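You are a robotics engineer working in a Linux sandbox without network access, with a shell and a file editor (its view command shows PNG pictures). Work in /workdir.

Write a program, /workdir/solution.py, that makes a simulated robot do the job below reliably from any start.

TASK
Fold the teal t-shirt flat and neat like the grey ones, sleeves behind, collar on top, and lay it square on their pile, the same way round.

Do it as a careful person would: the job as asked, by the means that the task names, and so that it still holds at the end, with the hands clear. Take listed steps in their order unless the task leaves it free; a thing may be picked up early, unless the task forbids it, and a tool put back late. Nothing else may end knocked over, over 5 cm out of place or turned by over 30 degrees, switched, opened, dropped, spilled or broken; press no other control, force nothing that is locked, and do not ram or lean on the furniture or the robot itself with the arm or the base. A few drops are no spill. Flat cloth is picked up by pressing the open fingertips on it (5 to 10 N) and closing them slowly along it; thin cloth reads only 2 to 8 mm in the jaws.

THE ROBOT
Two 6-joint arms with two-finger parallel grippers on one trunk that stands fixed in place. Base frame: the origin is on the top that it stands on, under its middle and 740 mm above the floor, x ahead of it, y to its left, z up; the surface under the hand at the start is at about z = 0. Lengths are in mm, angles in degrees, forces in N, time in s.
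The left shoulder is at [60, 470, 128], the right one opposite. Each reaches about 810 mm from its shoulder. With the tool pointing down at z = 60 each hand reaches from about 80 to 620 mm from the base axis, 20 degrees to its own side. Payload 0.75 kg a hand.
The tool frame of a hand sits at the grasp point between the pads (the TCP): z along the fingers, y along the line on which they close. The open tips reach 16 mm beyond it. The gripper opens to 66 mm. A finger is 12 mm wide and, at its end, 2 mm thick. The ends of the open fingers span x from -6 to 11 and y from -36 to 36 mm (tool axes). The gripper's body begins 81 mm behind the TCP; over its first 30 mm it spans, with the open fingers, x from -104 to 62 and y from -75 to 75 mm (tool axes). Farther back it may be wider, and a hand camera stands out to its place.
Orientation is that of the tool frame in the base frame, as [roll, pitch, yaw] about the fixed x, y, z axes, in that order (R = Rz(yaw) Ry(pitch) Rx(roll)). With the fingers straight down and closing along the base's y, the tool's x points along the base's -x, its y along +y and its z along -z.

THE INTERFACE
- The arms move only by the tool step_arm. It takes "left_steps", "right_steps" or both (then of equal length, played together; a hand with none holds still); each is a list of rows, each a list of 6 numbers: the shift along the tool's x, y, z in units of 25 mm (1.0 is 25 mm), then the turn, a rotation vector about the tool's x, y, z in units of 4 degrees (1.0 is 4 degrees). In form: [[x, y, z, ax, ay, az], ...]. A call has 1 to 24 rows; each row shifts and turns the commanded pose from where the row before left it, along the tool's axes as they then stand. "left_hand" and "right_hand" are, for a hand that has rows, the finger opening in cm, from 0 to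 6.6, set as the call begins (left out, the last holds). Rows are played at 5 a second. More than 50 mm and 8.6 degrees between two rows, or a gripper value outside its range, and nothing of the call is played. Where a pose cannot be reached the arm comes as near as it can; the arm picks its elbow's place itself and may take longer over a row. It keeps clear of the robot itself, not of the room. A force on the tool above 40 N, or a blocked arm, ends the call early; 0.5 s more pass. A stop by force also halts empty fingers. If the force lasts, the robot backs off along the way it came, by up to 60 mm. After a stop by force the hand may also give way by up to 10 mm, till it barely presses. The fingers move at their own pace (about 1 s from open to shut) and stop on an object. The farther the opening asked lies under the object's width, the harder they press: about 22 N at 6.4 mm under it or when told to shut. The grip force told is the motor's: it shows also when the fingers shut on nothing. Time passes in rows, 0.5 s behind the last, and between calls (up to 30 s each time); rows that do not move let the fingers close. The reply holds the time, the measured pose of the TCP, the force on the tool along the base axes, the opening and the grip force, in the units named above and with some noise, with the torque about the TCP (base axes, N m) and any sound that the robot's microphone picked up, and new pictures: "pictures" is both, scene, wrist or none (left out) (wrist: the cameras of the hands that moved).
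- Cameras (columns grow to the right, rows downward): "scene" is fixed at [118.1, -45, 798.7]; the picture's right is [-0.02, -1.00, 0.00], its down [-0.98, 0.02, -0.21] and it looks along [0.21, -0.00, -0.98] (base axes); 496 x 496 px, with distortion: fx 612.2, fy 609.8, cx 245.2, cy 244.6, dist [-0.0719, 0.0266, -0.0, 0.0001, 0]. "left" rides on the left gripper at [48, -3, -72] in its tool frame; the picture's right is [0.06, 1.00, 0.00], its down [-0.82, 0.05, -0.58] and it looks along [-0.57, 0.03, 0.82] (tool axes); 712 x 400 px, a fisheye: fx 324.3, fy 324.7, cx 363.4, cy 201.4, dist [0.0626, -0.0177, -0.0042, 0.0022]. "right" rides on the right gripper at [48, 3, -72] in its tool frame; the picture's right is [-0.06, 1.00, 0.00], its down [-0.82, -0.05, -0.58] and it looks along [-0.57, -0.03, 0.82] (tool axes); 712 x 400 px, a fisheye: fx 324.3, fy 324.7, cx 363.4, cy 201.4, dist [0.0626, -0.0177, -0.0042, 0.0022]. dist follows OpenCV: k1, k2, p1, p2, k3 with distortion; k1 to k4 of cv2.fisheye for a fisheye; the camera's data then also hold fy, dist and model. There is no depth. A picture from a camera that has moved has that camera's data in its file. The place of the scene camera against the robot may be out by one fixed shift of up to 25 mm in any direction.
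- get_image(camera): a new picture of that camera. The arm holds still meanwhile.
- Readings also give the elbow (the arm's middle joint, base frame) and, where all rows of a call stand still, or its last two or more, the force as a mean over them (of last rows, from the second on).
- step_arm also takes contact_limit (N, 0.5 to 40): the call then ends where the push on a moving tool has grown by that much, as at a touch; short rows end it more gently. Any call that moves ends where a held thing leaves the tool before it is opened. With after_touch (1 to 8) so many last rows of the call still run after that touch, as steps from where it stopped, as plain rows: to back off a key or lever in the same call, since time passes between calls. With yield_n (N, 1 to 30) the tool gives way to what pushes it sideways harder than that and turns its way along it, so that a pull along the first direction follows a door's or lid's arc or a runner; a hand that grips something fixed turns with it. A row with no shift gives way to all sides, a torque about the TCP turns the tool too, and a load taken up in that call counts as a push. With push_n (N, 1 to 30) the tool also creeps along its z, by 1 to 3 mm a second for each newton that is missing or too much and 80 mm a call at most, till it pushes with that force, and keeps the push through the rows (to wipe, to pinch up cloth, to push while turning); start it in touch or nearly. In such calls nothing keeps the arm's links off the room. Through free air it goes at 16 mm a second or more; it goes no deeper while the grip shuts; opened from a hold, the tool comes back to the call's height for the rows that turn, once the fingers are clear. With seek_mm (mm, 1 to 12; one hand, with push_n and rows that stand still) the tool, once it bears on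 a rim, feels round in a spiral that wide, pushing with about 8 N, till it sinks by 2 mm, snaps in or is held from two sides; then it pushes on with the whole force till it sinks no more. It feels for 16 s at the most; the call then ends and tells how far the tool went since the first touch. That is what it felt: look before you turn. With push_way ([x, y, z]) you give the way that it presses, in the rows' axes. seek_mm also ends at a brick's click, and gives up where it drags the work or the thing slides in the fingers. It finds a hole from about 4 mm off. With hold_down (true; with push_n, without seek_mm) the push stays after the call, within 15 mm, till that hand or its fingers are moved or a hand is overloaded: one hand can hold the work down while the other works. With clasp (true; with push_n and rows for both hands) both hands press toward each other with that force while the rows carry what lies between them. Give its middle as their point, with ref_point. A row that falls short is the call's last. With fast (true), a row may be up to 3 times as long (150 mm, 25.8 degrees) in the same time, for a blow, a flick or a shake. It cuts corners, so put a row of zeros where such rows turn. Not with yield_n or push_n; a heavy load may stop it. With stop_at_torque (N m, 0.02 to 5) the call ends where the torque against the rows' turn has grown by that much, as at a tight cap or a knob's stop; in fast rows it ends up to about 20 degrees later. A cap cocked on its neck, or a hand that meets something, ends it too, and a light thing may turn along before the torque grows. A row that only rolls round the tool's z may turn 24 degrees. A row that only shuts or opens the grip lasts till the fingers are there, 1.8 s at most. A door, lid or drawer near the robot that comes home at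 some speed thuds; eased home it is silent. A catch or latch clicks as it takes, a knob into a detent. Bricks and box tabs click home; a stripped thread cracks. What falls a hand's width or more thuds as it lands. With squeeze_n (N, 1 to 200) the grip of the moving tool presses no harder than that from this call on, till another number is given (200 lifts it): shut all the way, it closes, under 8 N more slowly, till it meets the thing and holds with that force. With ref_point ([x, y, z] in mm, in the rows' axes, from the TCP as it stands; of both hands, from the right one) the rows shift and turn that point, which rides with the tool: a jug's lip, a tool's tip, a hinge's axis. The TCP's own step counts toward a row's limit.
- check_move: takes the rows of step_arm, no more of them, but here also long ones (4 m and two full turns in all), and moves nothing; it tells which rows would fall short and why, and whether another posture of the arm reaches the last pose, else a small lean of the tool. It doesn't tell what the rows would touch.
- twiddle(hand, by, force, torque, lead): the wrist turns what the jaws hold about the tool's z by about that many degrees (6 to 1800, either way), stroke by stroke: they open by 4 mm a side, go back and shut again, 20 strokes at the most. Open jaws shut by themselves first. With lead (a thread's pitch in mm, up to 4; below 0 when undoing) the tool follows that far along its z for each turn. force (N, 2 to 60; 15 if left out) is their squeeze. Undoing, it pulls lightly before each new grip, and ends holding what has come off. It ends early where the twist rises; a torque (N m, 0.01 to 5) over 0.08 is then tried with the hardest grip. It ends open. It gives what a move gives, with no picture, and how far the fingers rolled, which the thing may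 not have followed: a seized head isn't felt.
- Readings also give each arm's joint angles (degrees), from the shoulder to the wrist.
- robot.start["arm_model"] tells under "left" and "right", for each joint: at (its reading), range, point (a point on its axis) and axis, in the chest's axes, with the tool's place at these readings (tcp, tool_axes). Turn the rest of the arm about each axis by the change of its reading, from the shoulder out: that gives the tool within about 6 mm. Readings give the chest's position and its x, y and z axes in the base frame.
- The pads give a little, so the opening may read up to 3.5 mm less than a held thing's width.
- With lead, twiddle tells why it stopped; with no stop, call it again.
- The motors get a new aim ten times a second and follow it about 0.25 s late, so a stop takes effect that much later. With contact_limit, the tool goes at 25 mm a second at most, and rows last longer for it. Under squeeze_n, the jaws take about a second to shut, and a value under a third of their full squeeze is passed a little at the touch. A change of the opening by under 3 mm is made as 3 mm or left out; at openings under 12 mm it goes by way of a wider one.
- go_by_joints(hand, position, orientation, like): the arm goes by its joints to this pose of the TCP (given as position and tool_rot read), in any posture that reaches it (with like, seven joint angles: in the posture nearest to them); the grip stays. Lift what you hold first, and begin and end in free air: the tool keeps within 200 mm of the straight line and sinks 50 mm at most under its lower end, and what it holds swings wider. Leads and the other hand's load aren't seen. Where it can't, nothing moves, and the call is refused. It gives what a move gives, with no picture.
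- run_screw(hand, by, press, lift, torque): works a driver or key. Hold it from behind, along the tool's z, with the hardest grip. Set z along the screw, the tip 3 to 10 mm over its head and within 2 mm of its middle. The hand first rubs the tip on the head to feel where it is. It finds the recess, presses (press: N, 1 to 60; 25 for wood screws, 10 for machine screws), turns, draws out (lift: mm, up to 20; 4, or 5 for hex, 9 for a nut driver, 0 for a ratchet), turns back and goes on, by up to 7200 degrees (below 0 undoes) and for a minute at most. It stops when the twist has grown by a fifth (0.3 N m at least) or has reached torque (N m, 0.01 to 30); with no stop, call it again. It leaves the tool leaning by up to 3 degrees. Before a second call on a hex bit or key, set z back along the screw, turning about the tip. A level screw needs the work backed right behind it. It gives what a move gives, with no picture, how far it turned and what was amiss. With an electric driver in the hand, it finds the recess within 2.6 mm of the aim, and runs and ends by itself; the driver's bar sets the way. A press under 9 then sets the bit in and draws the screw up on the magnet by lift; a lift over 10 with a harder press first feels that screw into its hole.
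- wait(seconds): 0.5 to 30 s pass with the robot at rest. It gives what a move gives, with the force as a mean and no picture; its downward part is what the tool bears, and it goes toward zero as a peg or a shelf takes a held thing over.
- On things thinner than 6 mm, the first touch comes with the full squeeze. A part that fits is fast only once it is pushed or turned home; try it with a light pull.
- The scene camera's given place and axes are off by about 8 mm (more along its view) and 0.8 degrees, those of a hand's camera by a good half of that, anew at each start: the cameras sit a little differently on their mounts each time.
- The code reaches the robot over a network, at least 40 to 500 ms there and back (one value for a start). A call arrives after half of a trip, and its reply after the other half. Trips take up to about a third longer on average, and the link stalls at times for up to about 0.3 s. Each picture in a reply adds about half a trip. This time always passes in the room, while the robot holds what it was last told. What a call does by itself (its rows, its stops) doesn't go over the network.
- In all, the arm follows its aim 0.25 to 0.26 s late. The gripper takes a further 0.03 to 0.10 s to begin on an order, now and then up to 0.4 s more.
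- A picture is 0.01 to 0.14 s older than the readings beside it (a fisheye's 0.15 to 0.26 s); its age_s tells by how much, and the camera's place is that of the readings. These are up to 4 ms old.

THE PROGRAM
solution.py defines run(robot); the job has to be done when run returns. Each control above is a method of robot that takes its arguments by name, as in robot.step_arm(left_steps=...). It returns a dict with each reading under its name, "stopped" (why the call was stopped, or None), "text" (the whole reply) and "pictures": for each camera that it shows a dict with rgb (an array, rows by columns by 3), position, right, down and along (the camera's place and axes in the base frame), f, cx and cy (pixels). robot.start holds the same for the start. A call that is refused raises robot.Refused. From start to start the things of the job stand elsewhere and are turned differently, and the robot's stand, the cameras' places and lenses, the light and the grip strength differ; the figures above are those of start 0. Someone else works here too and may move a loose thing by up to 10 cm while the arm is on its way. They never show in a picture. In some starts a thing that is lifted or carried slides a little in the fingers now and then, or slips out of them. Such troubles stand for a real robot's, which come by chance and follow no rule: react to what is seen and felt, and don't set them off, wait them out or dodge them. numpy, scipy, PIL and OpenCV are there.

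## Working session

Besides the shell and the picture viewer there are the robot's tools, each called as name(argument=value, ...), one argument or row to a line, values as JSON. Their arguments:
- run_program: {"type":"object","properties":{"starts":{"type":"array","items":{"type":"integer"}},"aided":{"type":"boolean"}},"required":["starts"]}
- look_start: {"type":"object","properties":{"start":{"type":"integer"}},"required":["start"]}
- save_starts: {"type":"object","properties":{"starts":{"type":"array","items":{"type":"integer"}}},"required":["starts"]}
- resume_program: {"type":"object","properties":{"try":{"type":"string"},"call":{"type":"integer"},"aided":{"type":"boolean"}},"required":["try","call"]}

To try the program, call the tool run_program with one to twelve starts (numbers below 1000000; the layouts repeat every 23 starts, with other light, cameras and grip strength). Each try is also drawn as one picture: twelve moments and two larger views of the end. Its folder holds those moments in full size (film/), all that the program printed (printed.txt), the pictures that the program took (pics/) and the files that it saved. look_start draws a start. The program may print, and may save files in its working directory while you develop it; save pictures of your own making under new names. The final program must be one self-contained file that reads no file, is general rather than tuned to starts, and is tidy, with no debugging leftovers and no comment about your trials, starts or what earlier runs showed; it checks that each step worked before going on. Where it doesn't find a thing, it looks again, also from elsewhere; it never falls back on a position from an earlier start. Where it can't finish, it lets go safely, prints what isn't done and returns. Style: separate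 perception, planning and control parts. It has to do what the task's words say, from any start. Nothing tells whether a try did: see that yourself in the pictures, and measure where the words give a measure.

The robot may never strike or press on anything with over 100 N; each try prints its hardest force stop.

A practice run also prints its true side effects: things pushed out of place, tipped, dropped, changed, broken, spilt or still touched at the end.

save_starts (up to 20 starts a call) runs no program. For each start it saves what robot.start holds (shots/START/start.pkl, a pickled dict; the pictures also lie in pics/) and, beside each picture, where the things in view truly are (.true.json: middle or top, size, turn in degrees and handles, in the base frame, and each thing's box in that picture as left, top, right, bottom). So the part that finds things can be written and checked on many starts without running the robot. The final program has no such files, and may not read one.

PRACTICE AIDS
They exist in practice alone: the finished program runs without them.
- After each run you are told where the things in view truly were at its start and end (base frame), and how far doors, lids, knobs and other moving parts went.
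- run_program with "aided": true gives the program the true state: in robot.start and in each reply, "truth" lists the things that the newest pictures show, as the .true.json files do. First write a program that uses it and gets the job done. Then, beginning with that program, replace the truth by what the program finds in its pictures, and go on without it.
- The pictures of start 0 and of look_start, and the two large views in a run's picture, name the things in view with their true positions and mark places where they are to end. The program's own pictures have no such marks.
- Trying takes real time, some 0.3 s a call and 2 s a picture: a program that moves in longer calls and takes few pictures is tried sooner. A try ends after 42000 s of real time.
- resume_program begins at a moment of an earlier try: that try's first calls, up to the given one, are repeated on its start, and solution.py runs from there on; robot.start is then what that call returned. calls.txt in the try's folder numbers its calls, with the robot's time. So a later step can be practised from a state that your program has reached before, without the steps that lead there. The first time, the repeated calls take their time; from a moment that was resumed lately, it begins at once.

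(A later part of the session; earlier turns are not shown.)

View /workdir/tmp/m0.png

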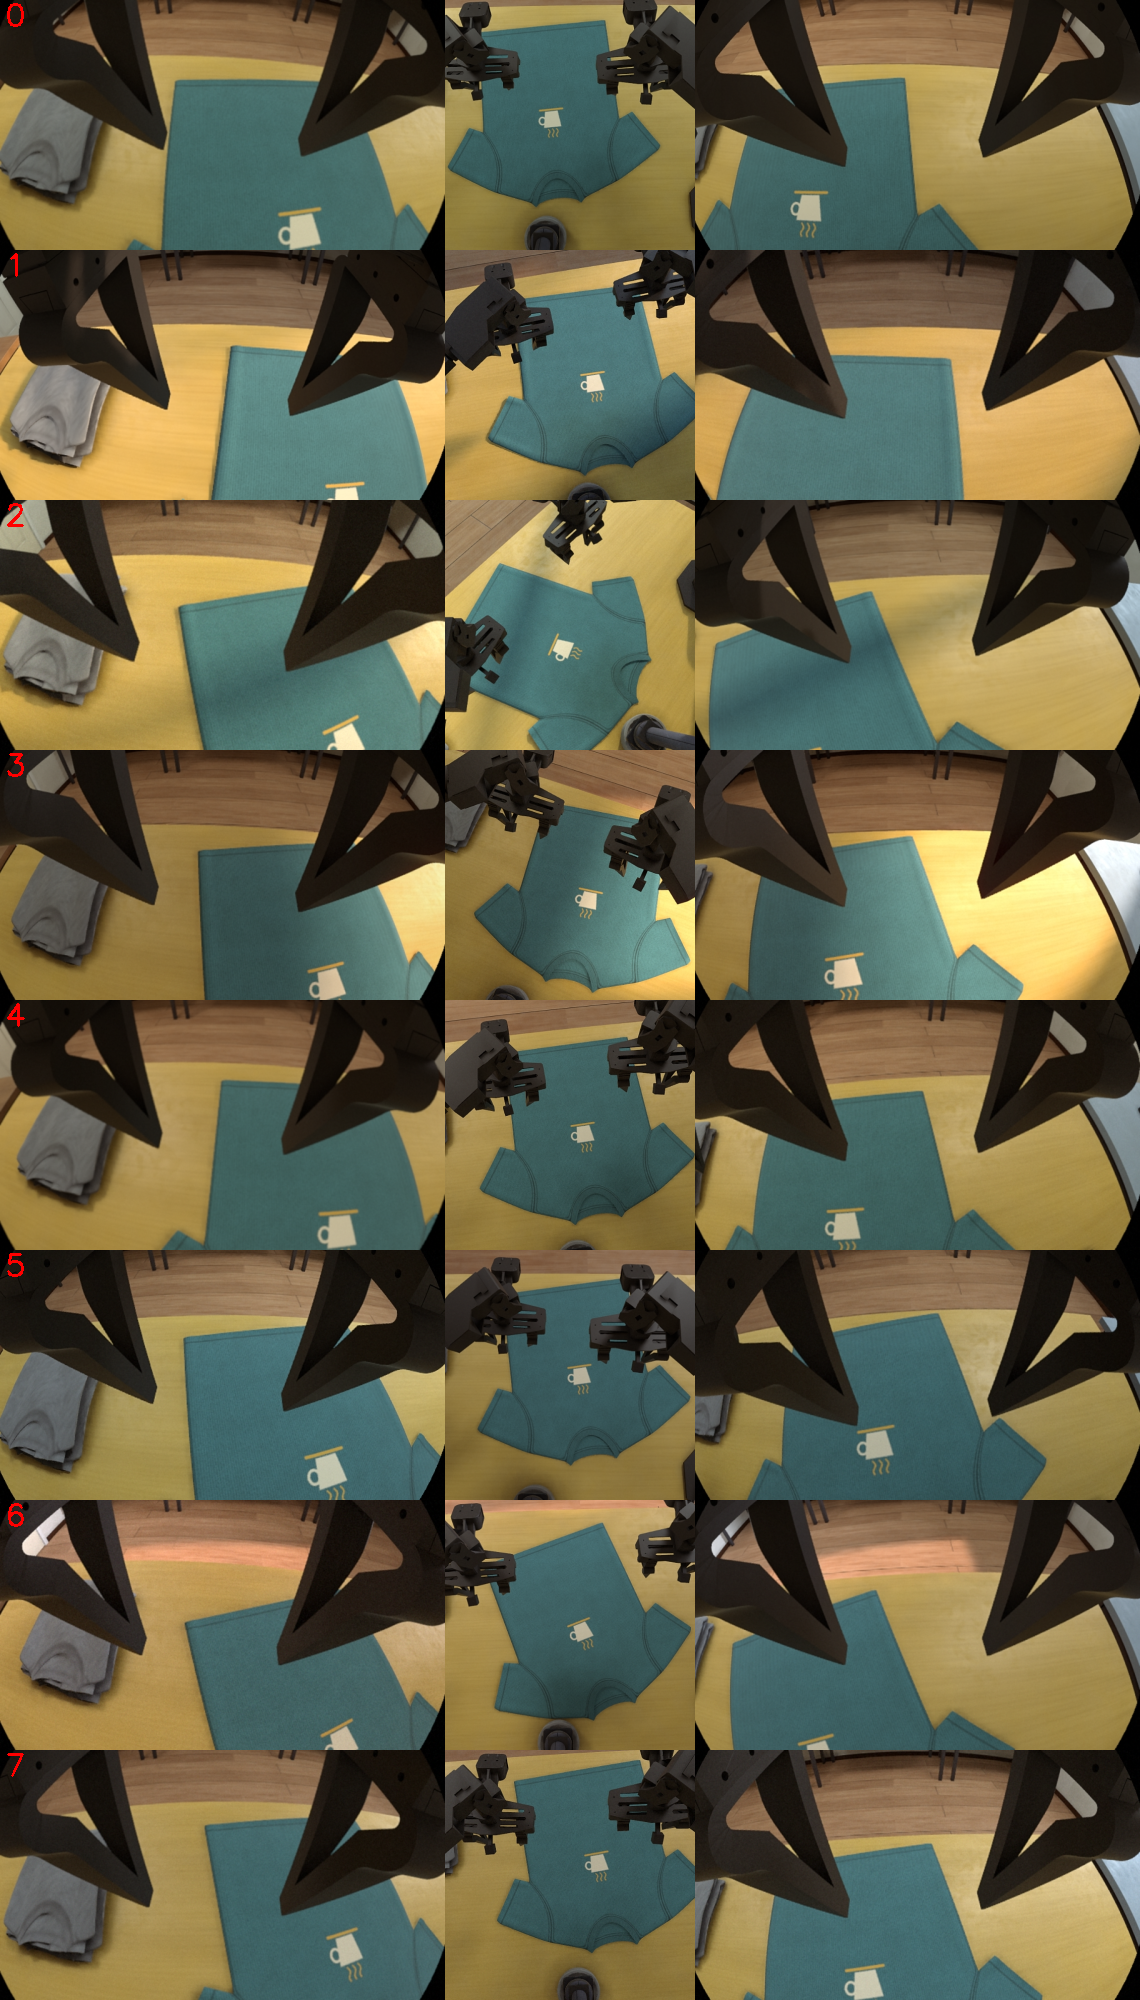

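View /workdir/tmp/m1.png

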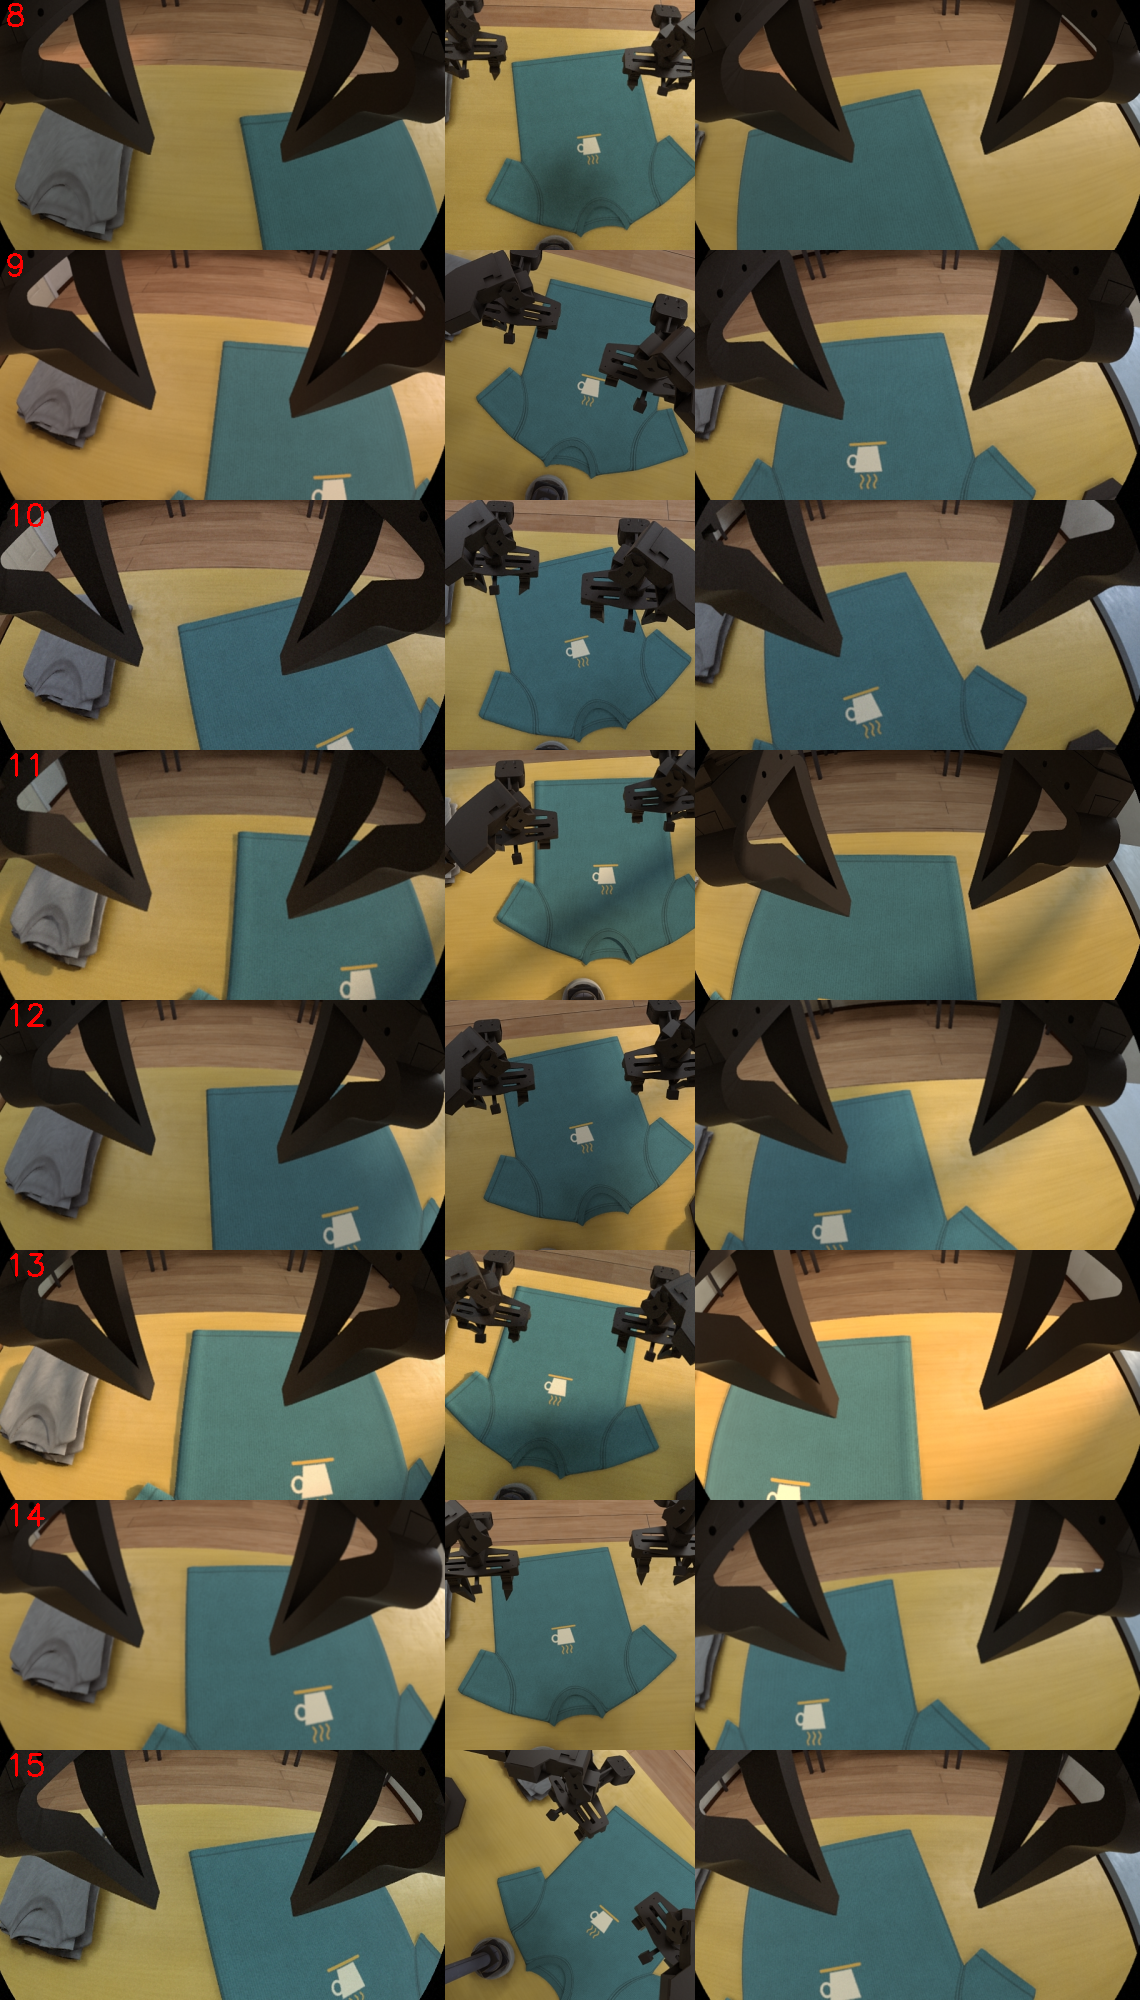

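View /workdir/tmp/m2.png

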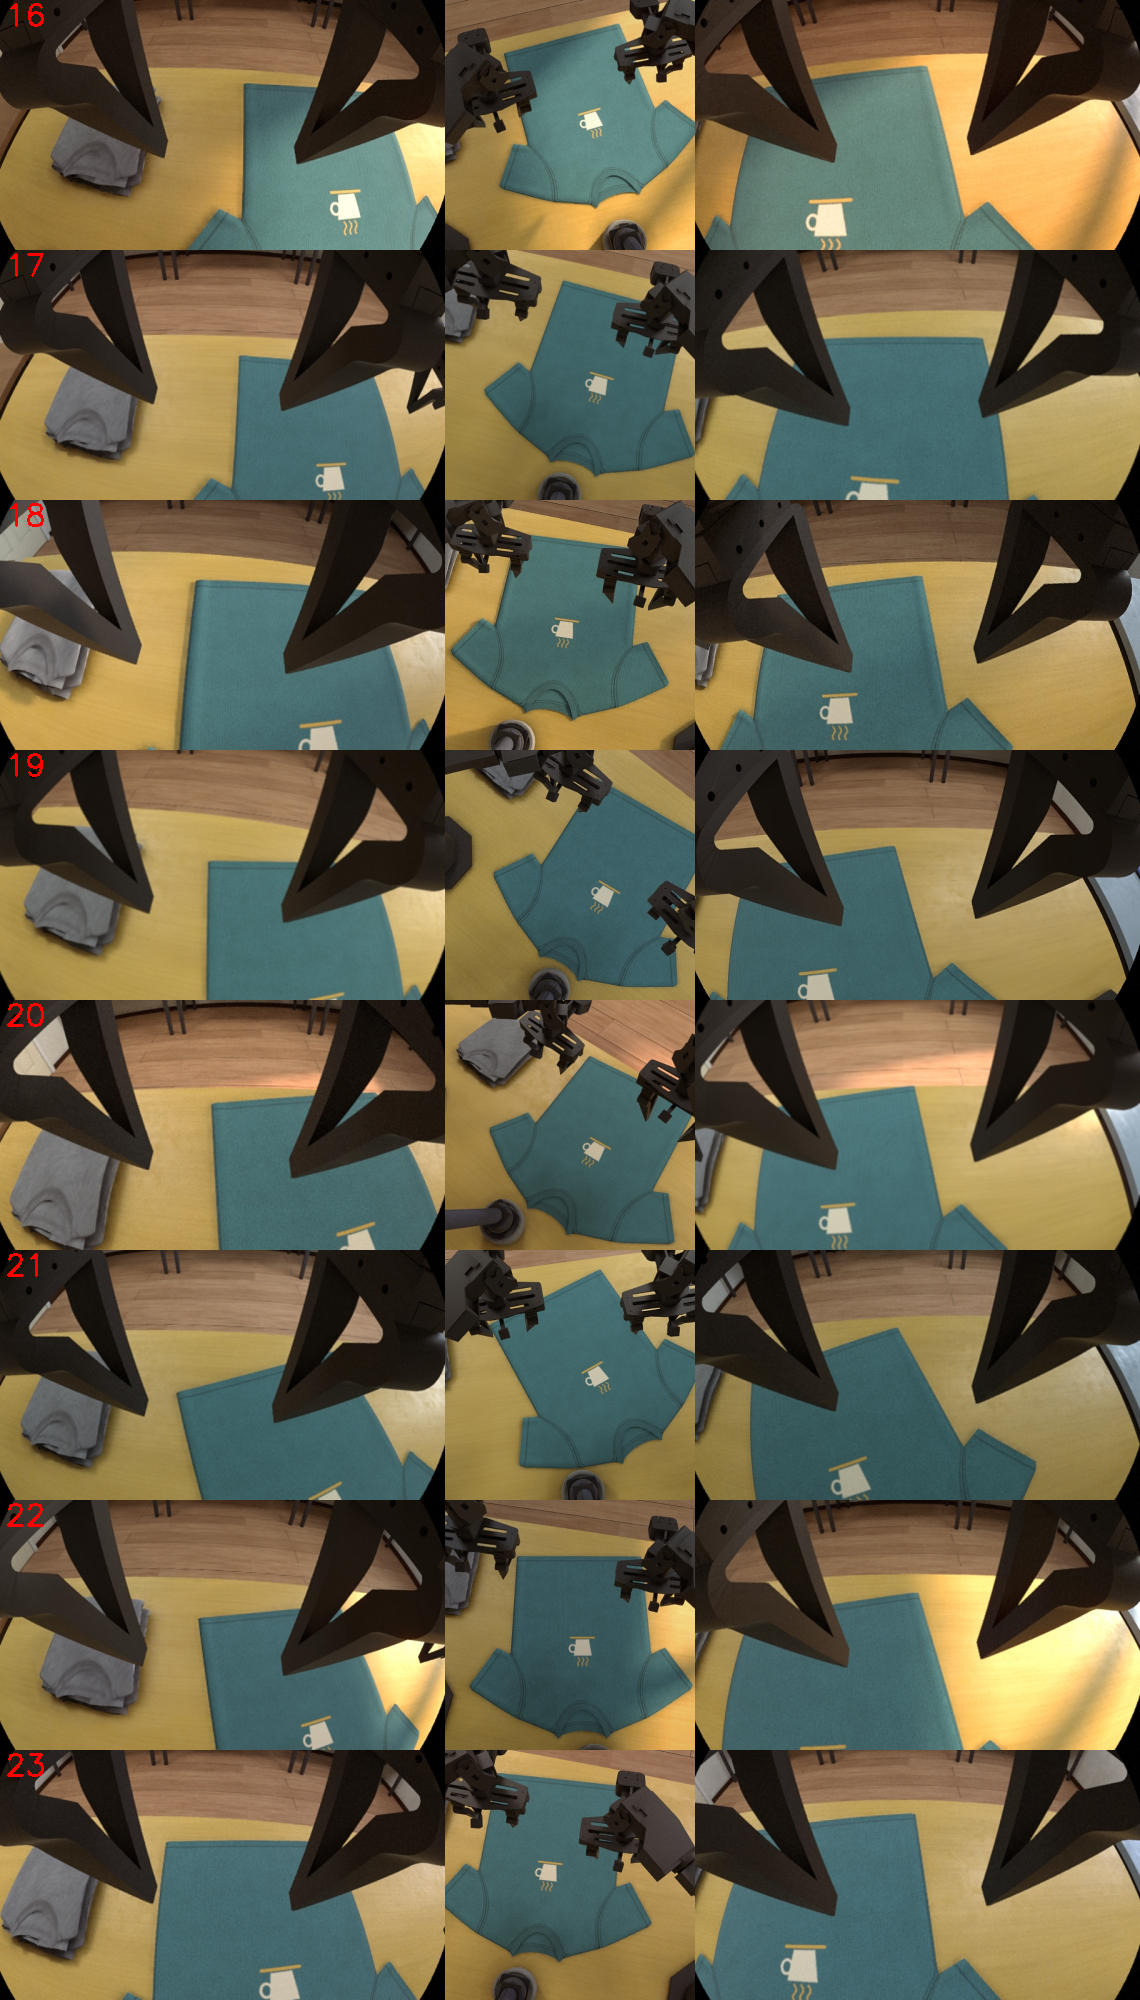

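```bash
mkdir -p /workdir/dev && cd /workdir && cat > dev/lib.py <<'E'
import time, pickle
import numpy as np, cv2
from scipy.spatial.transform import Rotation as Rot, Slerp
from PIL import Image

HANDS=('left','right')
def rpy(a): return Rot.from_euler('xyz',a,degrees=True).as_matrix()
def rz(d): return Rot.from_euler('z',d,degrees=True).as_matrix()
DOWN=np.diag([-1.,1.,-1.])
def tool(yaw=0.,pitch=0.,roll=0.):
    """yaw about base z; pitch>0: fingers point toward the yawed +x; roll>0: fingers point toward yawed +y"""
    return rz(yaw)@Rot.from_euler('x',roll,degrees=True).as_matrix()@Rot.from_euler('y',-pitch,degrees=True).as_matrix()@DOWN
def A(*a): return np.array(a,float)

class Bot:
    def __init__(s,robot,cmd=None):
        s.r=robot; s.last=robot.start; s.n=0; s.t0=time.time()
        s.cmd={h:s.meas(h) for h in HANDS}
        if cmd: s.cmd=cmd
        s.log=[]
    def meas(s,h): return np.array(s.last[h+'_position'],float), rpy(s.last[h+'_tool_rot'])
    def show(s,tag):
        o=f"[{s.n}] {tag} t={s.last['clock']} rt={time.time()-s.t0:.0f} stop={s.last['stopped']}"
        for h in HANDS:
            p,R=s.meas(h); cp,cR=s.cmd[h]
            o+=f"\n    {h[0]} p={p} e={np.round(p-cp,1)} er={np.round(Rot.from_matrix(R@cR.T).as_rotvec(degrees=True),1)} F={s.last[h+'_force']} gap={s.last[h+'_finger_gap']} gf={s.last[h+'_gripper_force']}"
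        print(o,flush=True)
    def call(s,name,tag='',**k):
        r=getattr(s.r,name)(**k); s.n+=1
        if 'left_position' in r or 'right_position' in r: s.last={**s.last,**r}
        if tag is not None: s.show(tag or name)
        return r
    def rows(s,h,poses):
        p,R=s.cmd[h]; out=[]
        for q,Q in poses:
            out.append([*(R.T@(q-p)/25),*(Rot.from_matrix(R.T@Q).as_rotvec(degrees=True)/4)]); p,R=q,Q
        s.cmd[h]=(np.array(p,float),R)
        return [[float(v) for v in r] for r in out]
    def play(s,paths,tag='',**k):
        n=len(next(iter(paths.values())))
        for i in range(0,n,24):
            kk=dict(k)
            if i+24<n: kk.pop('pictures',None)
            for h,pp in paths.items(): kk[h+'_steps']=s.rows(h,pp[i:i+24])
            r=s.call('step_arm',tag,**kk)
            if r['stopped']: break
        return r
    def path(s,ways,step=40.,turn=8.):
        """ways: hand -> list of (p,R); same count for both"""
        cur={h:s.cmd[h] for h in ways}; out={h:[] for h in ways}
        for i in range(len(next(iter(ways.values())))):
            n=1; tg={}
            for h in ways:
                q,Q=ways[h][i]; q=cur[h][0] if q is None else np.array(q,float); Q=cur[h][1] if Q is None else Q
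                tg[h]=(q,Q)
                n=max(n,int(np.ceil(np.linalg.norm(q-cur[h][0])/step)),int(np.ceil(np.degrees(Rot.from_matrix(cur[h][1].T@Q).magnitude())/turn)))
            for h in ways:
                p,R=cur[h]; q,Q=tg[h]; rv=Rot.from_matrix(R.T@Q).as_rotvec()
                out[h]+=[(p+(q-p)*j/n,R@Rot.from_rotvec(rv*j/n).as_matrix()) for j in range(1,n+1)]
                cur[h]=tg[h]
        return out
    def go(s,tag='',left=None,right=None,step=40.,turn=8.,hold=0,**k):
        ways={h:(w if isinstance(w,list) else [w]) for h,w in (('left',left),('right',right)) if w is not None}
        P=s.path(ways,step,turn)
        for h in P: P[h]+=[P[h][-1]]*hold
        return s.play(P,tag,**k)
    def still(s,hands,n,tag='',**k):
        return s.play({h:[s.cmd[h]]*n for h in hands},tag,**k)
    def pic(s,cam):
        r=s.call('get_image',None,camera=cam); return r['pictures'][cam]
    def sync(s,h): s.cmd[h]=s.meas(h)
E
cat > dev/e1.py <<'E'
def run(robot):
    b=Bot(robot)
    import os; print(os.getcwd(), os.listdir('.'))
    b.show('start')
    b.still(HANDS,1,'zero'); b.still(HANDS,1,'zero')
    r=b.go('away',left=(A(400,408,260),tool(0)),right=(A(300,-430,260),tool(0)),pictures='both')
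    print(r['text']); print(r.keys()); print(r.get('truth'))
    b.go('side view',left=(A(380,408,150),tool(0,-25)),pictures='wrist')
    # pinch test with right hand in the body, near the right side
    b.go('over',left=(A(330,200,100),tool(0,0,-60)),right=(A(330,-140,60),tool(0)),right_hand=4.0,pictures='wrist')
    b.go('low',right=(A(330,-140,32),tool(0)),step=15)
    r=b.still(['right'],10,'press',push_n=7,pictures='wrist'); print(r['text'])
    r=b.still(['right'],10,'close',push_n=7,right_hand=0,pictures='wrist'); print(r['text'])
    b.go('lift',right=(b.cmd['right'][0]+A(0,0,70),None),step=15,pictures='both'); b.pic('left')
    r=b.go('lift',right=(b.cmd['right'][0]+A(0,0,120),None),step=20,pictures='both'); b.pic('left')
    print(r.get('truth'))
E
cat dev/lib.py dev/e1.py > solution.py
```

```text
(no output)
```

run_program(
  starts=[13],
  aided=true,
)

```text
start 13: the program ran to its end; ended at 19 s after 12 calls; force stops 0; side effects: teal tee is still touched; picture: runs/004_start13/film.png
truly, at the start (base frame, mm): teal t-shirt middle [319.0, -33.0, 2.0], its own corners (two of the hem, then the upper outer ends) [[577.0, -217.0, 2.0], [580.0, 147.0, 3.0], [194.0, 242.0, 3.0], [190.0, -306.0, 3.0]], the middle of its top edge [95.0, -31.0, 2.0], 100% lying open; folded grey t-shirt middle [430.0, 408.0, 31.0], turned 91.0 degrees; folded grey t-shirt middle [422.0, 403.0, 10.0], turned 89.0 degrees
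truly, at the end (base frame, mm): teal t-shirt middle [327.0, -78.0, 47.0], its own corners (two of the hem, then the upper outer ends) [[388.0, -239.0, 2.0], [533.0, 42.0, 2.0], [208.0, 147.0, 2.0], [369.0, -169.0, 1.0]], the middle of its top edge [167.0, -141.0, 2.0], 55% lying open; folded grey t-shirt middle [422.0, 403.0, 10.0], turned 89.0 degrees; folded grey t-shirt middle [430.0, 408.0, 31.0], turned 91.0 degrees
16, -0.04]
right_finger_gap: 40.3
right_gripper_force: 0.7
right_joint angles: [51.0, 23.4, 0.0, 99.0, -0.2, 56.6, 51.1]
right_elbow: [169.2, -335.1, 379.8]
right joints allow a turn about the tool's z of: [120.0, -220.0]
chest position: [-0.1, -0.1, 127.9]
chest axes: [[1.0, 0.0, 0.0001], [0.0, 1.0, -0.0001], [-0.0001, 0.0001, 1.0]]
[8] close t=15.2 rt=50 stop=None
    l p=[330.7 199.  104.4] e=[ 0.7 -1.   4.4] er=[-0.6 -0.6 -0. ] F=[0.5, 0.4, 1.6] gap=66.1 gf=0.1
    r p=[ 332.3 -135.4   19.5] e=[  2.3   4.6 -12.5] er=[ 0.8 -1.  -0.1] F=[0.2, 1.4, 9.0] gap=3.6 gf=26.5
clock: 15.2
left_position: [330.7, 199.0, 104.4]
left_tool_rot: [-119.4, 0.6, 180.0]
left_force: [0.5, 0.4, 1.6]
left_mean force: [0.57, 0.31, 1.59]
left_moment: [-0.04, 0.04, -0.09]
left_finger_gap: 66.1
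left_gripper_force: 0.1
left_joint angles: [19.8, 4.5, 0.0, 132.7, 82.1, 55.8, -40.1]
left_elbow: [138.1, 442.1, 422.2]
right_position: [332.3, -135.4, 19.5]
right_tool_rot: [179.2, 1.0, 179.9]
right_force: [0.2, 1.4, 9.0]
right_mean force: [0.67, 1.09, 9.58]
right_moment: [0.06, -0.06, 0.01]
right_finger_gap: 3.6
right_gripper_force: 26.5
right_joint angles: [51.0, 23.4, 0.0, 99.1, -0.3, 56.3, 51.1]
right_elbow: [169.2, -335.1, 379.8]
right joints allow a turn about the tool's z of: [120.0, -220.0]
chest position: [-0.1, -0.1, 127.9]
chest axes: [[1.0, 0.0, 0.0001], [0.0, 1.0, 0.0], [-0.0001, 0.0, 1.0]]
[9] lift t=16.8 rt=63 stop=None
    l p=[330.7 199.  104.4] e=[ 0.7 -1.   4.4] er=[-0.6 -0.6 -0. ] F=[-0.2, 0.4, 1.7] gap=66.1 gf=0.0
    r p=[ 328.4 -141.7   74.3] e=[ -1.6  -1.7 -27.7] er=[-1.1  0.4 -0.2] F=[-0.5, 0.3, -3.0] gap=3.4 gf=26.7
[11] lift t=18.7 rt=76 stop=None
    l p=[330.7 199.  104.4] e=[ 0.7 -1.   4.4] er=[-0.6 -0.6 -0. ] F=[0.8, -0.4, 1.6] gap=66.1 gf=0.1
    r p=[ 329.9 -139.6  193.3] e=[ -0.1   0.4 -28.7] er=[-1.2  0.5 -0.1] F=[-0.4, 0.2, -2.8] gap=3.4 gf=27.1
[{'name': 'teal t-shirt', 'centre': [327.0, -78.0, 47.0], 'corners': [[533.0, 42.0, 3.0], [217.0, 156.0, 3.0], [171.0, -202.0, 2.0], [462.0, -231.0, 11.0]], 'top_z': 187.0, 'own_corners': [[388.0, -239.0, 2.0], [533.0, 42.0, 3.0], [208.0, 147.0, 2.0], [369.0, -169.0, 1.0]], 'lies_open': 0.55, 'neck': [167.0, -141.0, 2.0]}, {'name': 'folded grey t-shirt', 'centre': [422.0, 403.0, 10.0], 'size': [215.0, 244.0, 21.0], 'yaw': 89.0, 'tilt': 0, 'foot_top_z': [-2.0, 22.0]}, {'name': 'folded grey t-shirt', 'centre': [430.0, 408.0, 31.0], 'size': [215.0, 244.0, 21.0], 'yaw': 91.0, 'tilt': 0, 'foot_top_z': [21.0, 41.0]}]
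```

```bash
cd /workdir/runs/004_start13; ls . pics film; cat calls.txt | cut -c1-200; grep -v '^left_\|^right\|^chest\|^clock' printed.txt | cut -c1-250
```

```text
.:
calls.txt
film
film.png
pics
printed.txt
solution.py

film:
00_0s.png
01_0s.png
02_4s.png
03_4s.png
04_11s.png
05_11s.png
06_17s.png
07_17s.png
08_19s.png
09_19s.png
10_19s.png
11_19s.png

pics:
000_left.json
000_left.png
000_right.json
000_right.png
000_scene.json
000_scene.png
003_left.json
003_left.png
003_right.json
003_right.png
003_scene.json
003_scene.png
004_left.json
004_left.png
005_left.json
005_left.png
005_right.json
005_right.png
007_right.json
007_right.png
009_right.json
009_right.png
010_right.json
010_right.png
010_scene.json
010_scene.png
011_left.json
011_left.png
012_right.json
012_right.png
012_scene.json
012_scene.png
013_left.json
013_left.png
1 0.8 s step_arm
2 1.6 s step_arm
3 3.9 s step_arm
4 5.4 s step_arm
5 7.8 s step_arm
6 8.8 s step_arm
7 11.4 s step_arm
8 15.2 s step_arm
9 16.8 s step_arm
10 16.9 s get_image
11 18.7 s step_arm
12 18.8 s get_image
/workdir/runs/004_start13 ['.link', 'solution.py', 'printed.txt', 'pics']
[0] start t=0.0 rt=0 stop=None
    l p=[339.4  94.5 205.7] e=[0. 0. 0.] er=[0. 0. 0.] F=[0.2, 0.6, -0.4] gap=66.1 gf=0.1
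    r p=[ 361.8 -206.6  205.6] e=[0. 0. 0.] er=[0. 0. 0.] F=[0.1, 1.0, 0.0] gap=66.1 gf=0.2
[1] zero t=0.8 rt=0 stop=None
    l p=[339.3  94.6 205.7] e=[-0.1  0.1  0. ] er=[0. 0. 0.] F=[-0.2, 0.7, -0.7] gap=66.1 gf=0.1
    r p=[ 361.8 -206.6  205.6] e=[0. 0. 0.] er=[0. 0. 0.] F=[-0.7, 0.1, 0.1] gap=66.1 gf=0.1
[2] zero t=1.6 rt=1 stop=None
    l p=[339.3  94.6 205.7] e=[-0.1  0.1  0. ] er=[0. 0. 0.] F=[-0.3, 1.2, -0.7] gap=66.1 gf=0.0
    r p=[ 361.8 -206.6  205.6] e=[0. 0. 0.] er=[0. 0. 0.] F=[0.8, 0.3, -0.1] gap=66.1 gf=0.0
[3] away t=3.9 rt=3 stop=None
    l p=[399.8 407.8 250.8] e=[-0.2 -0.2 -9.2] er=[-0.3  1.   0.1] F=[1.4, -0.8, -1.5] gap=66.1 gf=0.1
    r p=[ 300.6 -428.2  260.4] e=[0.6 1.8 0.4] er=[ 0.3  0.  -0. ] F=[2.8, 1.3, 1.9] gap=66.1 gf=0.1
left joints allow a turn about the tool's z of: [180.0, -160.0]
dict_keys(['stopped', 'text', 'clock', 'left_position', 'left_tool_rot', 'left_force', 'left_moment', 'left_finger_gap', 'left_gripper_force', 'left_joint angles', 'left_elbow', 'right_position', 'right_tool_rot', 'right_force', 'right_moment', 'righ
[{'name': 'teal t-shirt', 'centre': [319.0, -33.0, 2.0], 'corners': [[577.0, -217.0, 2.0], [580.0, 147.0, 3.0], [194.0, 242.0, 3.0], [190.0, -306.0, 3.0]], 'top_z': 8.0, 'own_corners': [[577.0, -217.0, 2.0], [580.0, 147.0, 3.0], [194.0, 242.0, 3.0], 
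[4] side view t=5.4 rt=4 stop=None
    l p=[381.5 407.9 153.7] e=[ 1.5 -0.1  3.7] er=[-0.5 -1.1  0.1] F=[-0.2, 0.3, 1.6] gap=66.1 gf=0.1
    r p=[ 300.4 -428.1  260.3] e=[0.4 1.9 0.3] er=[ 0.4  0.1 -0. ] F=[2.9, 0.6, 1.8] gap=66.1 gf=0.0
[5] over t=7.8 rt=6 stop=None
    l p=[329.7 199.7 104.5] e=[-0.3 -0.3  4.5] er=[-0.4 -0.7 -0.4] F=[0.3, 0.1, 1.4] gap=66.1 gf=0.1
    r p=[ 326.3 -142.8   63.3] e=[-3.7 -2.8  3.3] er=[-0.4  0.1  0.1] F=[-2.0, -2.7, -0.3] gap=40.0 gf=0.0
[6] low t=8.8 rt=6 stop=None
    l p=[330.7 199.  104.4] e=[ 0.7 -1.   4.4] er=[-0.6 -0.6 -0. ] F=[1.1, 0.6, 1.4] gap=66.1 gf=0.1
    r p=[ 330.7 -136.8   38.6] e=[0.7 3.2 6.6] er=[ 0.3 -0.5  0.1] F=[0.6, 0.6, 1.7] gap=40.0 gf=0.2
[7] press t=11.4 rt=15 stop=None
    l p=[330.7 199.  104.4] e=[ 0.7 -1.   4.4] er=[-0.6 -0.6 -0. ] F=[0.3, 0.7, 1.5] gap=66.1 gf=0.1
    r p=[ 331.4 -135.6   19.7] e=[  1.4   4.4 -12.3] er=[ 0.7 -0.8  0. ] F=[-1.7, -0.9, 11.9] gap=40.3 gf=0.7
[8] close t=15.2 rt=50 stop=None
    l p=[330.7 199.  104.4] e=[ 0.7 -1.   4.4] er=[-0.6 -0.6 -0. ] F=[0.5, 0.4, 1.6] gap=66.1 gf=0.1
    r p=[ 332.3 -135.4   19.5] e=[  2.3   4.6 -12.5] er=[ 0.8 -1.  -0.1] F=[0.2, 1.4, 9.0] gap=3.6 gf=26.5
[9] lift t=16.8 rt=63 stop=None
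    l p=[330.7 199.  104.4] e=[ 0.7 -1.   4.4] er=[-0.6 -0.6 -0. ] F=[-0.2, 0.4, 1.7] gap=66.1 gf=0.0
    r p=[ 328.4 -141.7   74.3] e=[ -1.6  -1.7 -27.7] er=[-1.1  0.4 -0.2] F=[-0.5, 0.3, -3.0] gap=3.4 gf=26.7
[11] lift t=18.7 rt=76 stop=None
    l p=[330.7 199.  104.4] e=[ 0.7 -1.   4.4] er=[-0.6 -0.6 -0. ] F=[0.8, -0.4, 1.6] gap=66.1 gf=0.1
    r p=[ 329.9 -139.6  193.3] e=[ -0.1   0.4 -28.7] er=[-1.2  0.5 -0.1] F=[-0.4, 0.2, -2.8] gap=3.4 gf=27.1
[{'name': 'teal t-shirt', 'centre': [327.0, -78.0, 47.0], 'corners': [[533.0, 42.0, 3.0], [217.0, 156.0, 3.0], [171.0, -202.0, 2.0], [462.0, -231.0, 11.0]], 'top_z': 187.0, 'own_corners': [[388.0, -239.0, 2.0], [533.0, 42.0, 3.0], [208.0, 147.0, 2.0]
```

View /workdir/runs/004_start13/film.png

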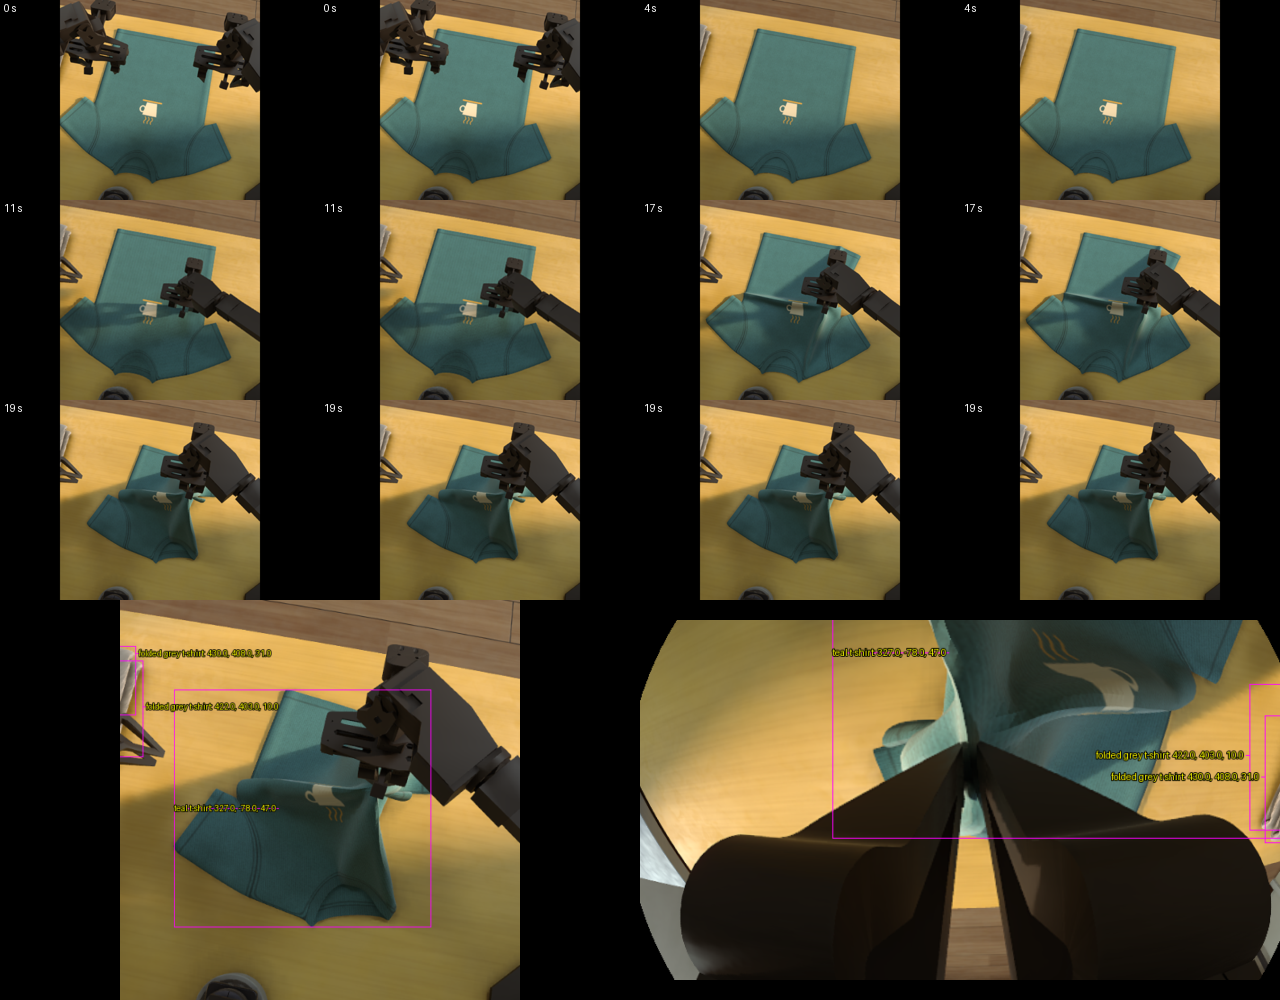

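```bash
cd /workdir; cat > dev/mont.py <<'E'
import sys, numpy as np, cv2
# usage: mont.py out cols scale files...   (hand pictures are turned upright with a trailing ^)
out,cols,sc=sys.argv[1],int(sys.argv[2]),float(sys.argv[3]); ims=[]
for f in sys.argv[4:]:
    rot=f.endswith('^'); f=f.rstrip('^'); im=cv2.imread(f)
    if rot: im=im[::-1,::-1]
    im=cv2.resize(im,None,fx=sc,fy=sc,interpolation=cv2.INTER_AREA if sc<1 else cv2.INTER_CUBIC)
    cv2.putText(im,f.split('/')[-1][:-4],(4,14),0,.5,(0,0,255),1); ims.append(im)
rows=[]
for i in range(0,len(ims),cols):
    r=ims[i:i+cols]; H=max(a.shape[0] for a in r)
    rows.append(np.hstack([np.pad(a,((0,H-a.shape[0]),(0,0),(0,0))) for a in r]))
W=max(r.shape[1] for r in rows)
cv2.imwrite(out,np.vstack([np.pad(r,((0,0),(0,W-r.shape[1]),(0,0))) for r in rows]))
E
P=runs/004_start13/pics; python3 dev/mont.py tmp/a.png 2 1 $P/003_left.png^ $P/004_left.png^ $P/011_left.png $P/013_left.png $P/007_right.png $P/009_right.png
```

```text
(no output)
```

View /workdir/tmp/a.png

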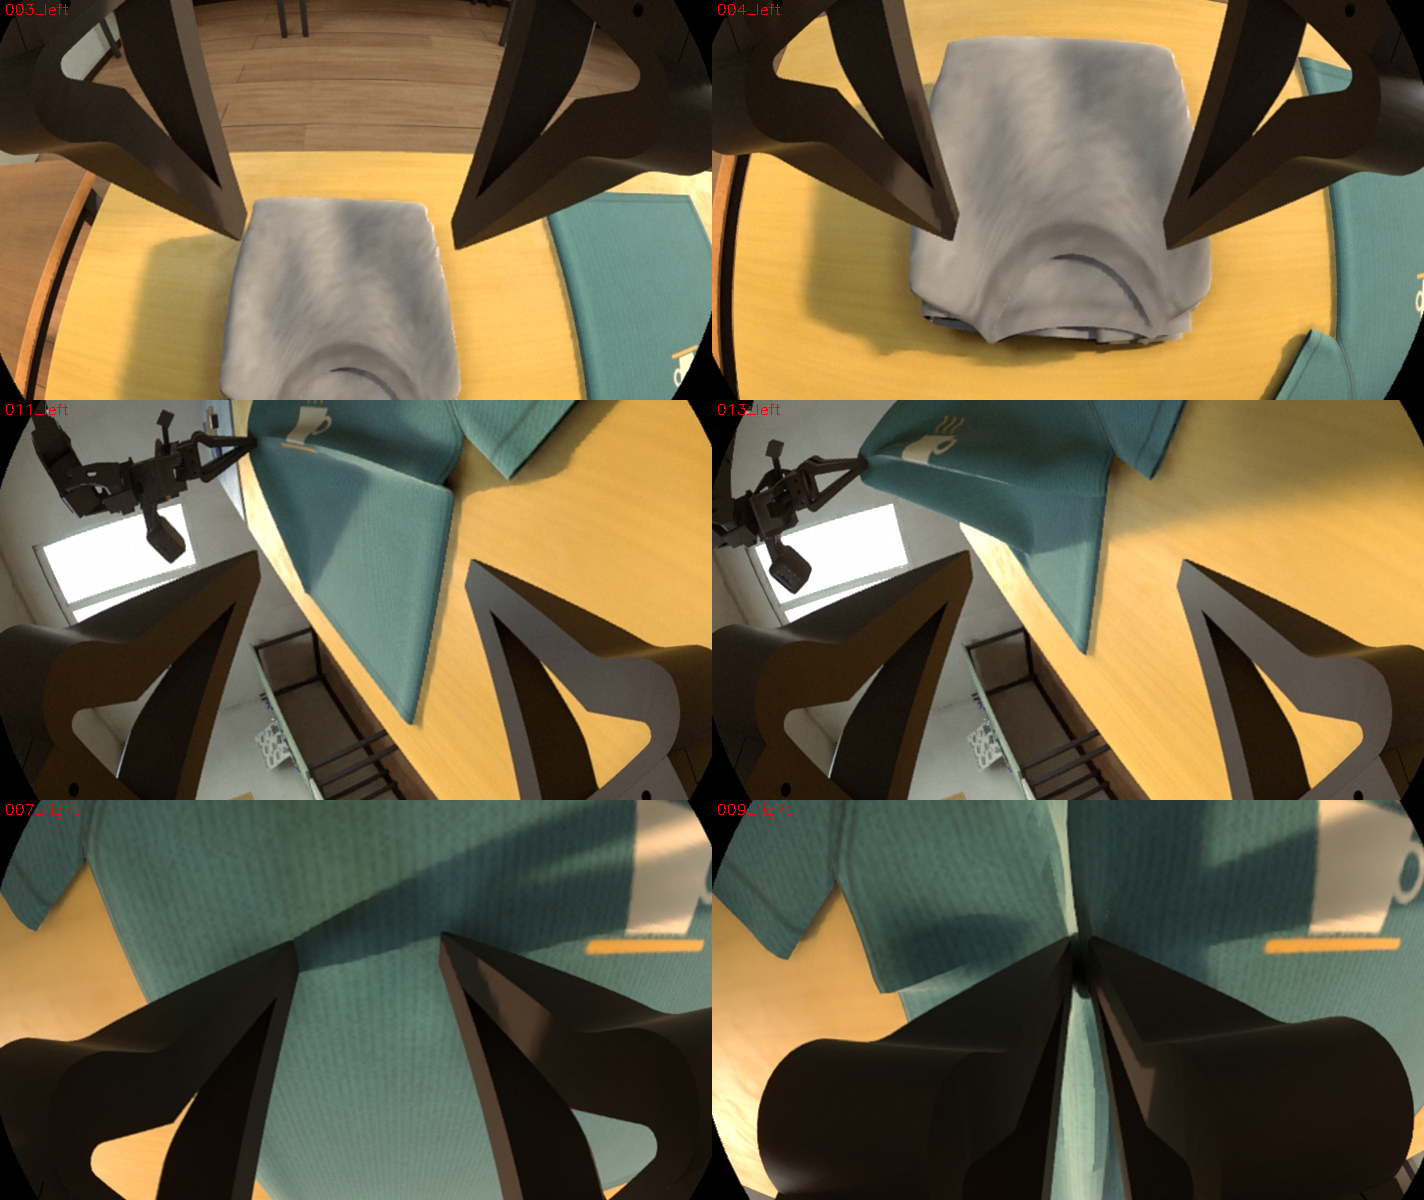

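```bash
cd /workdir && cat >> dev/lib.py <<'E'
    def settle(s,tg,tag='settle',n=1,**k):
        """shift the command by the measured error; the tracked command is then the target"""
        for _ in range(n):
            for h,(q,Q) in tg.items():
                s.cmd[h]=(s.meas(h)[0],s.cmd[h][1])
            r=s.go(tag,**{h:(q,Q) for h,(q,Q) in tg.items()},step=15,**k)
        return r
    def pinch(s,tg,gap=3.0,force=6,zt=4.,pics=None):
        """tg: hand -> (xy of the tips, R)"""
        hs=list(tg)
        at=lambda h,z:(A(*tg[h][0][:2],z)-16*tg[h][1][:,2],tg[h][1])
        s.go('over',**{h:at(h,zt+50) for h in hs},**{h+'_hand':gap for h in hs})
        s.go('low',**{h:at(h,zt+12) for h in hs},step=15)
        s.settle({h:at(h,zt+5) for h in hs})
        k={'pictures':pics} if pics else {}
        s.still(hs,6,'press',push_n=force,push_way=None,**k) if False else s.still(hs,6,'press',push_n=force,**k)
        r=s.still(hs,3,'close',push_n=force,**{h+'_hand':0 for h in hs})
        for h in hs: s.cmd[h]=(s.meas(h)[0]+8*s.cmd[h][1][:,2],s.cmd[h][1])
        return r
    def tip(s,h):
        p,R=s.meas(h); return p+16*R[:,2]
    def truth(s,r=None):
        for t in (r or s.last).get('truth',[]):
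            if t['name'].startswith('teal'):
                print('   TRUTH',{k:v for k,v in t.items() if k not in('name','box','corners')}); return t
def T(xyz,R): return (np.array(xyz,float)-16*R[:,2],R)
def unit(v): return np.array(v,float)/np.linalg.norm(v)
def shirt_frame(t):
    c=np.array(t['own_corners'],float)[:,:2]; hem=(c[0]+c[1])/2; n=np.array(t['neck'],float)[:2]
    a=unit(hem-n); return n,a,A(-a[1],a[0]),np.linalg.norm(hem-n),np.degrees(np.arctan2(a[1],a[0]))
E
cat > dev/e2.py <<'E'
def run(robot):
    b=Bot(robot)
    for h in HANDS: b.cmd[h]=(b.cmd[h][0],tool(0))
    t=b.truth(robot.start); n,a,l,L,yaw=shirt_frame(t)
    ps=n+a*35+l*102; ph=n+a*(L-22)+l*102
    b.go('pre',left=[(A(400,230,200),tool(-90)),(A(*ph,120),tool(yaw-180,-28))],right=[(A(250,-100,200),tool(0)),(A(*ps,120),tool(yaw,-10))])
    b.pinch({'left':(ph,tool(yaw-180,-28)),'right':(ps,tool(yaw,-10))},pics='both')
    D=np.linalg.norm(ph-ps)
    def pair(c,ang,z,pl,pr,roll=0,D=D):
        d=A(np.cos(np.radians(ang)),np.sin(np.radians(ang)))
        return T([*(c+d*D/2),z],tool(ang-180,pl,-roll)),T([*(c-d*D/2),z],tool(ang,pr,roll))
    def seq(tag,L_,**k):
        r=b.go(tag,left=[x[0] for x in L_],right=[x[1] for x in L_],**k); b.truth(r); return r
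    c0=(ps+ph)/2
    seq('lift',[pair(c0+A(10,-15),yaw,100,-28,-10),pair(c0+A(20,-50),yaw+10,220,-28,-10)],step=25,pictures='both')
    seq('turn',[pair(A(400,0),45,250,-10,-10),pair(A(440,0),90,250,0,0)],step=25,turn=5,pictures='both')
    seq('lay1',[pair(A(380,0),90,175,0,0),pair(A(280,0),90,90,0,0)],step=20,pictures='both')
    seq('lay2',[pair(A(190,0),90,25,0,0,20),pair(A(160,0),90,12,0,0,30)],step=15,pictures='both')
    b.still(HANDS,2,'open',left_hand=3,right_hand=3)
    seq('up',[pair(A(150,0),90,60,0,0,30),pair(A(200,0),90,200,0,0,0,D=640)],pictures='both')
E
cat dev/lib.py dev/e2.py > solution.py
```

```text
(no output)
```

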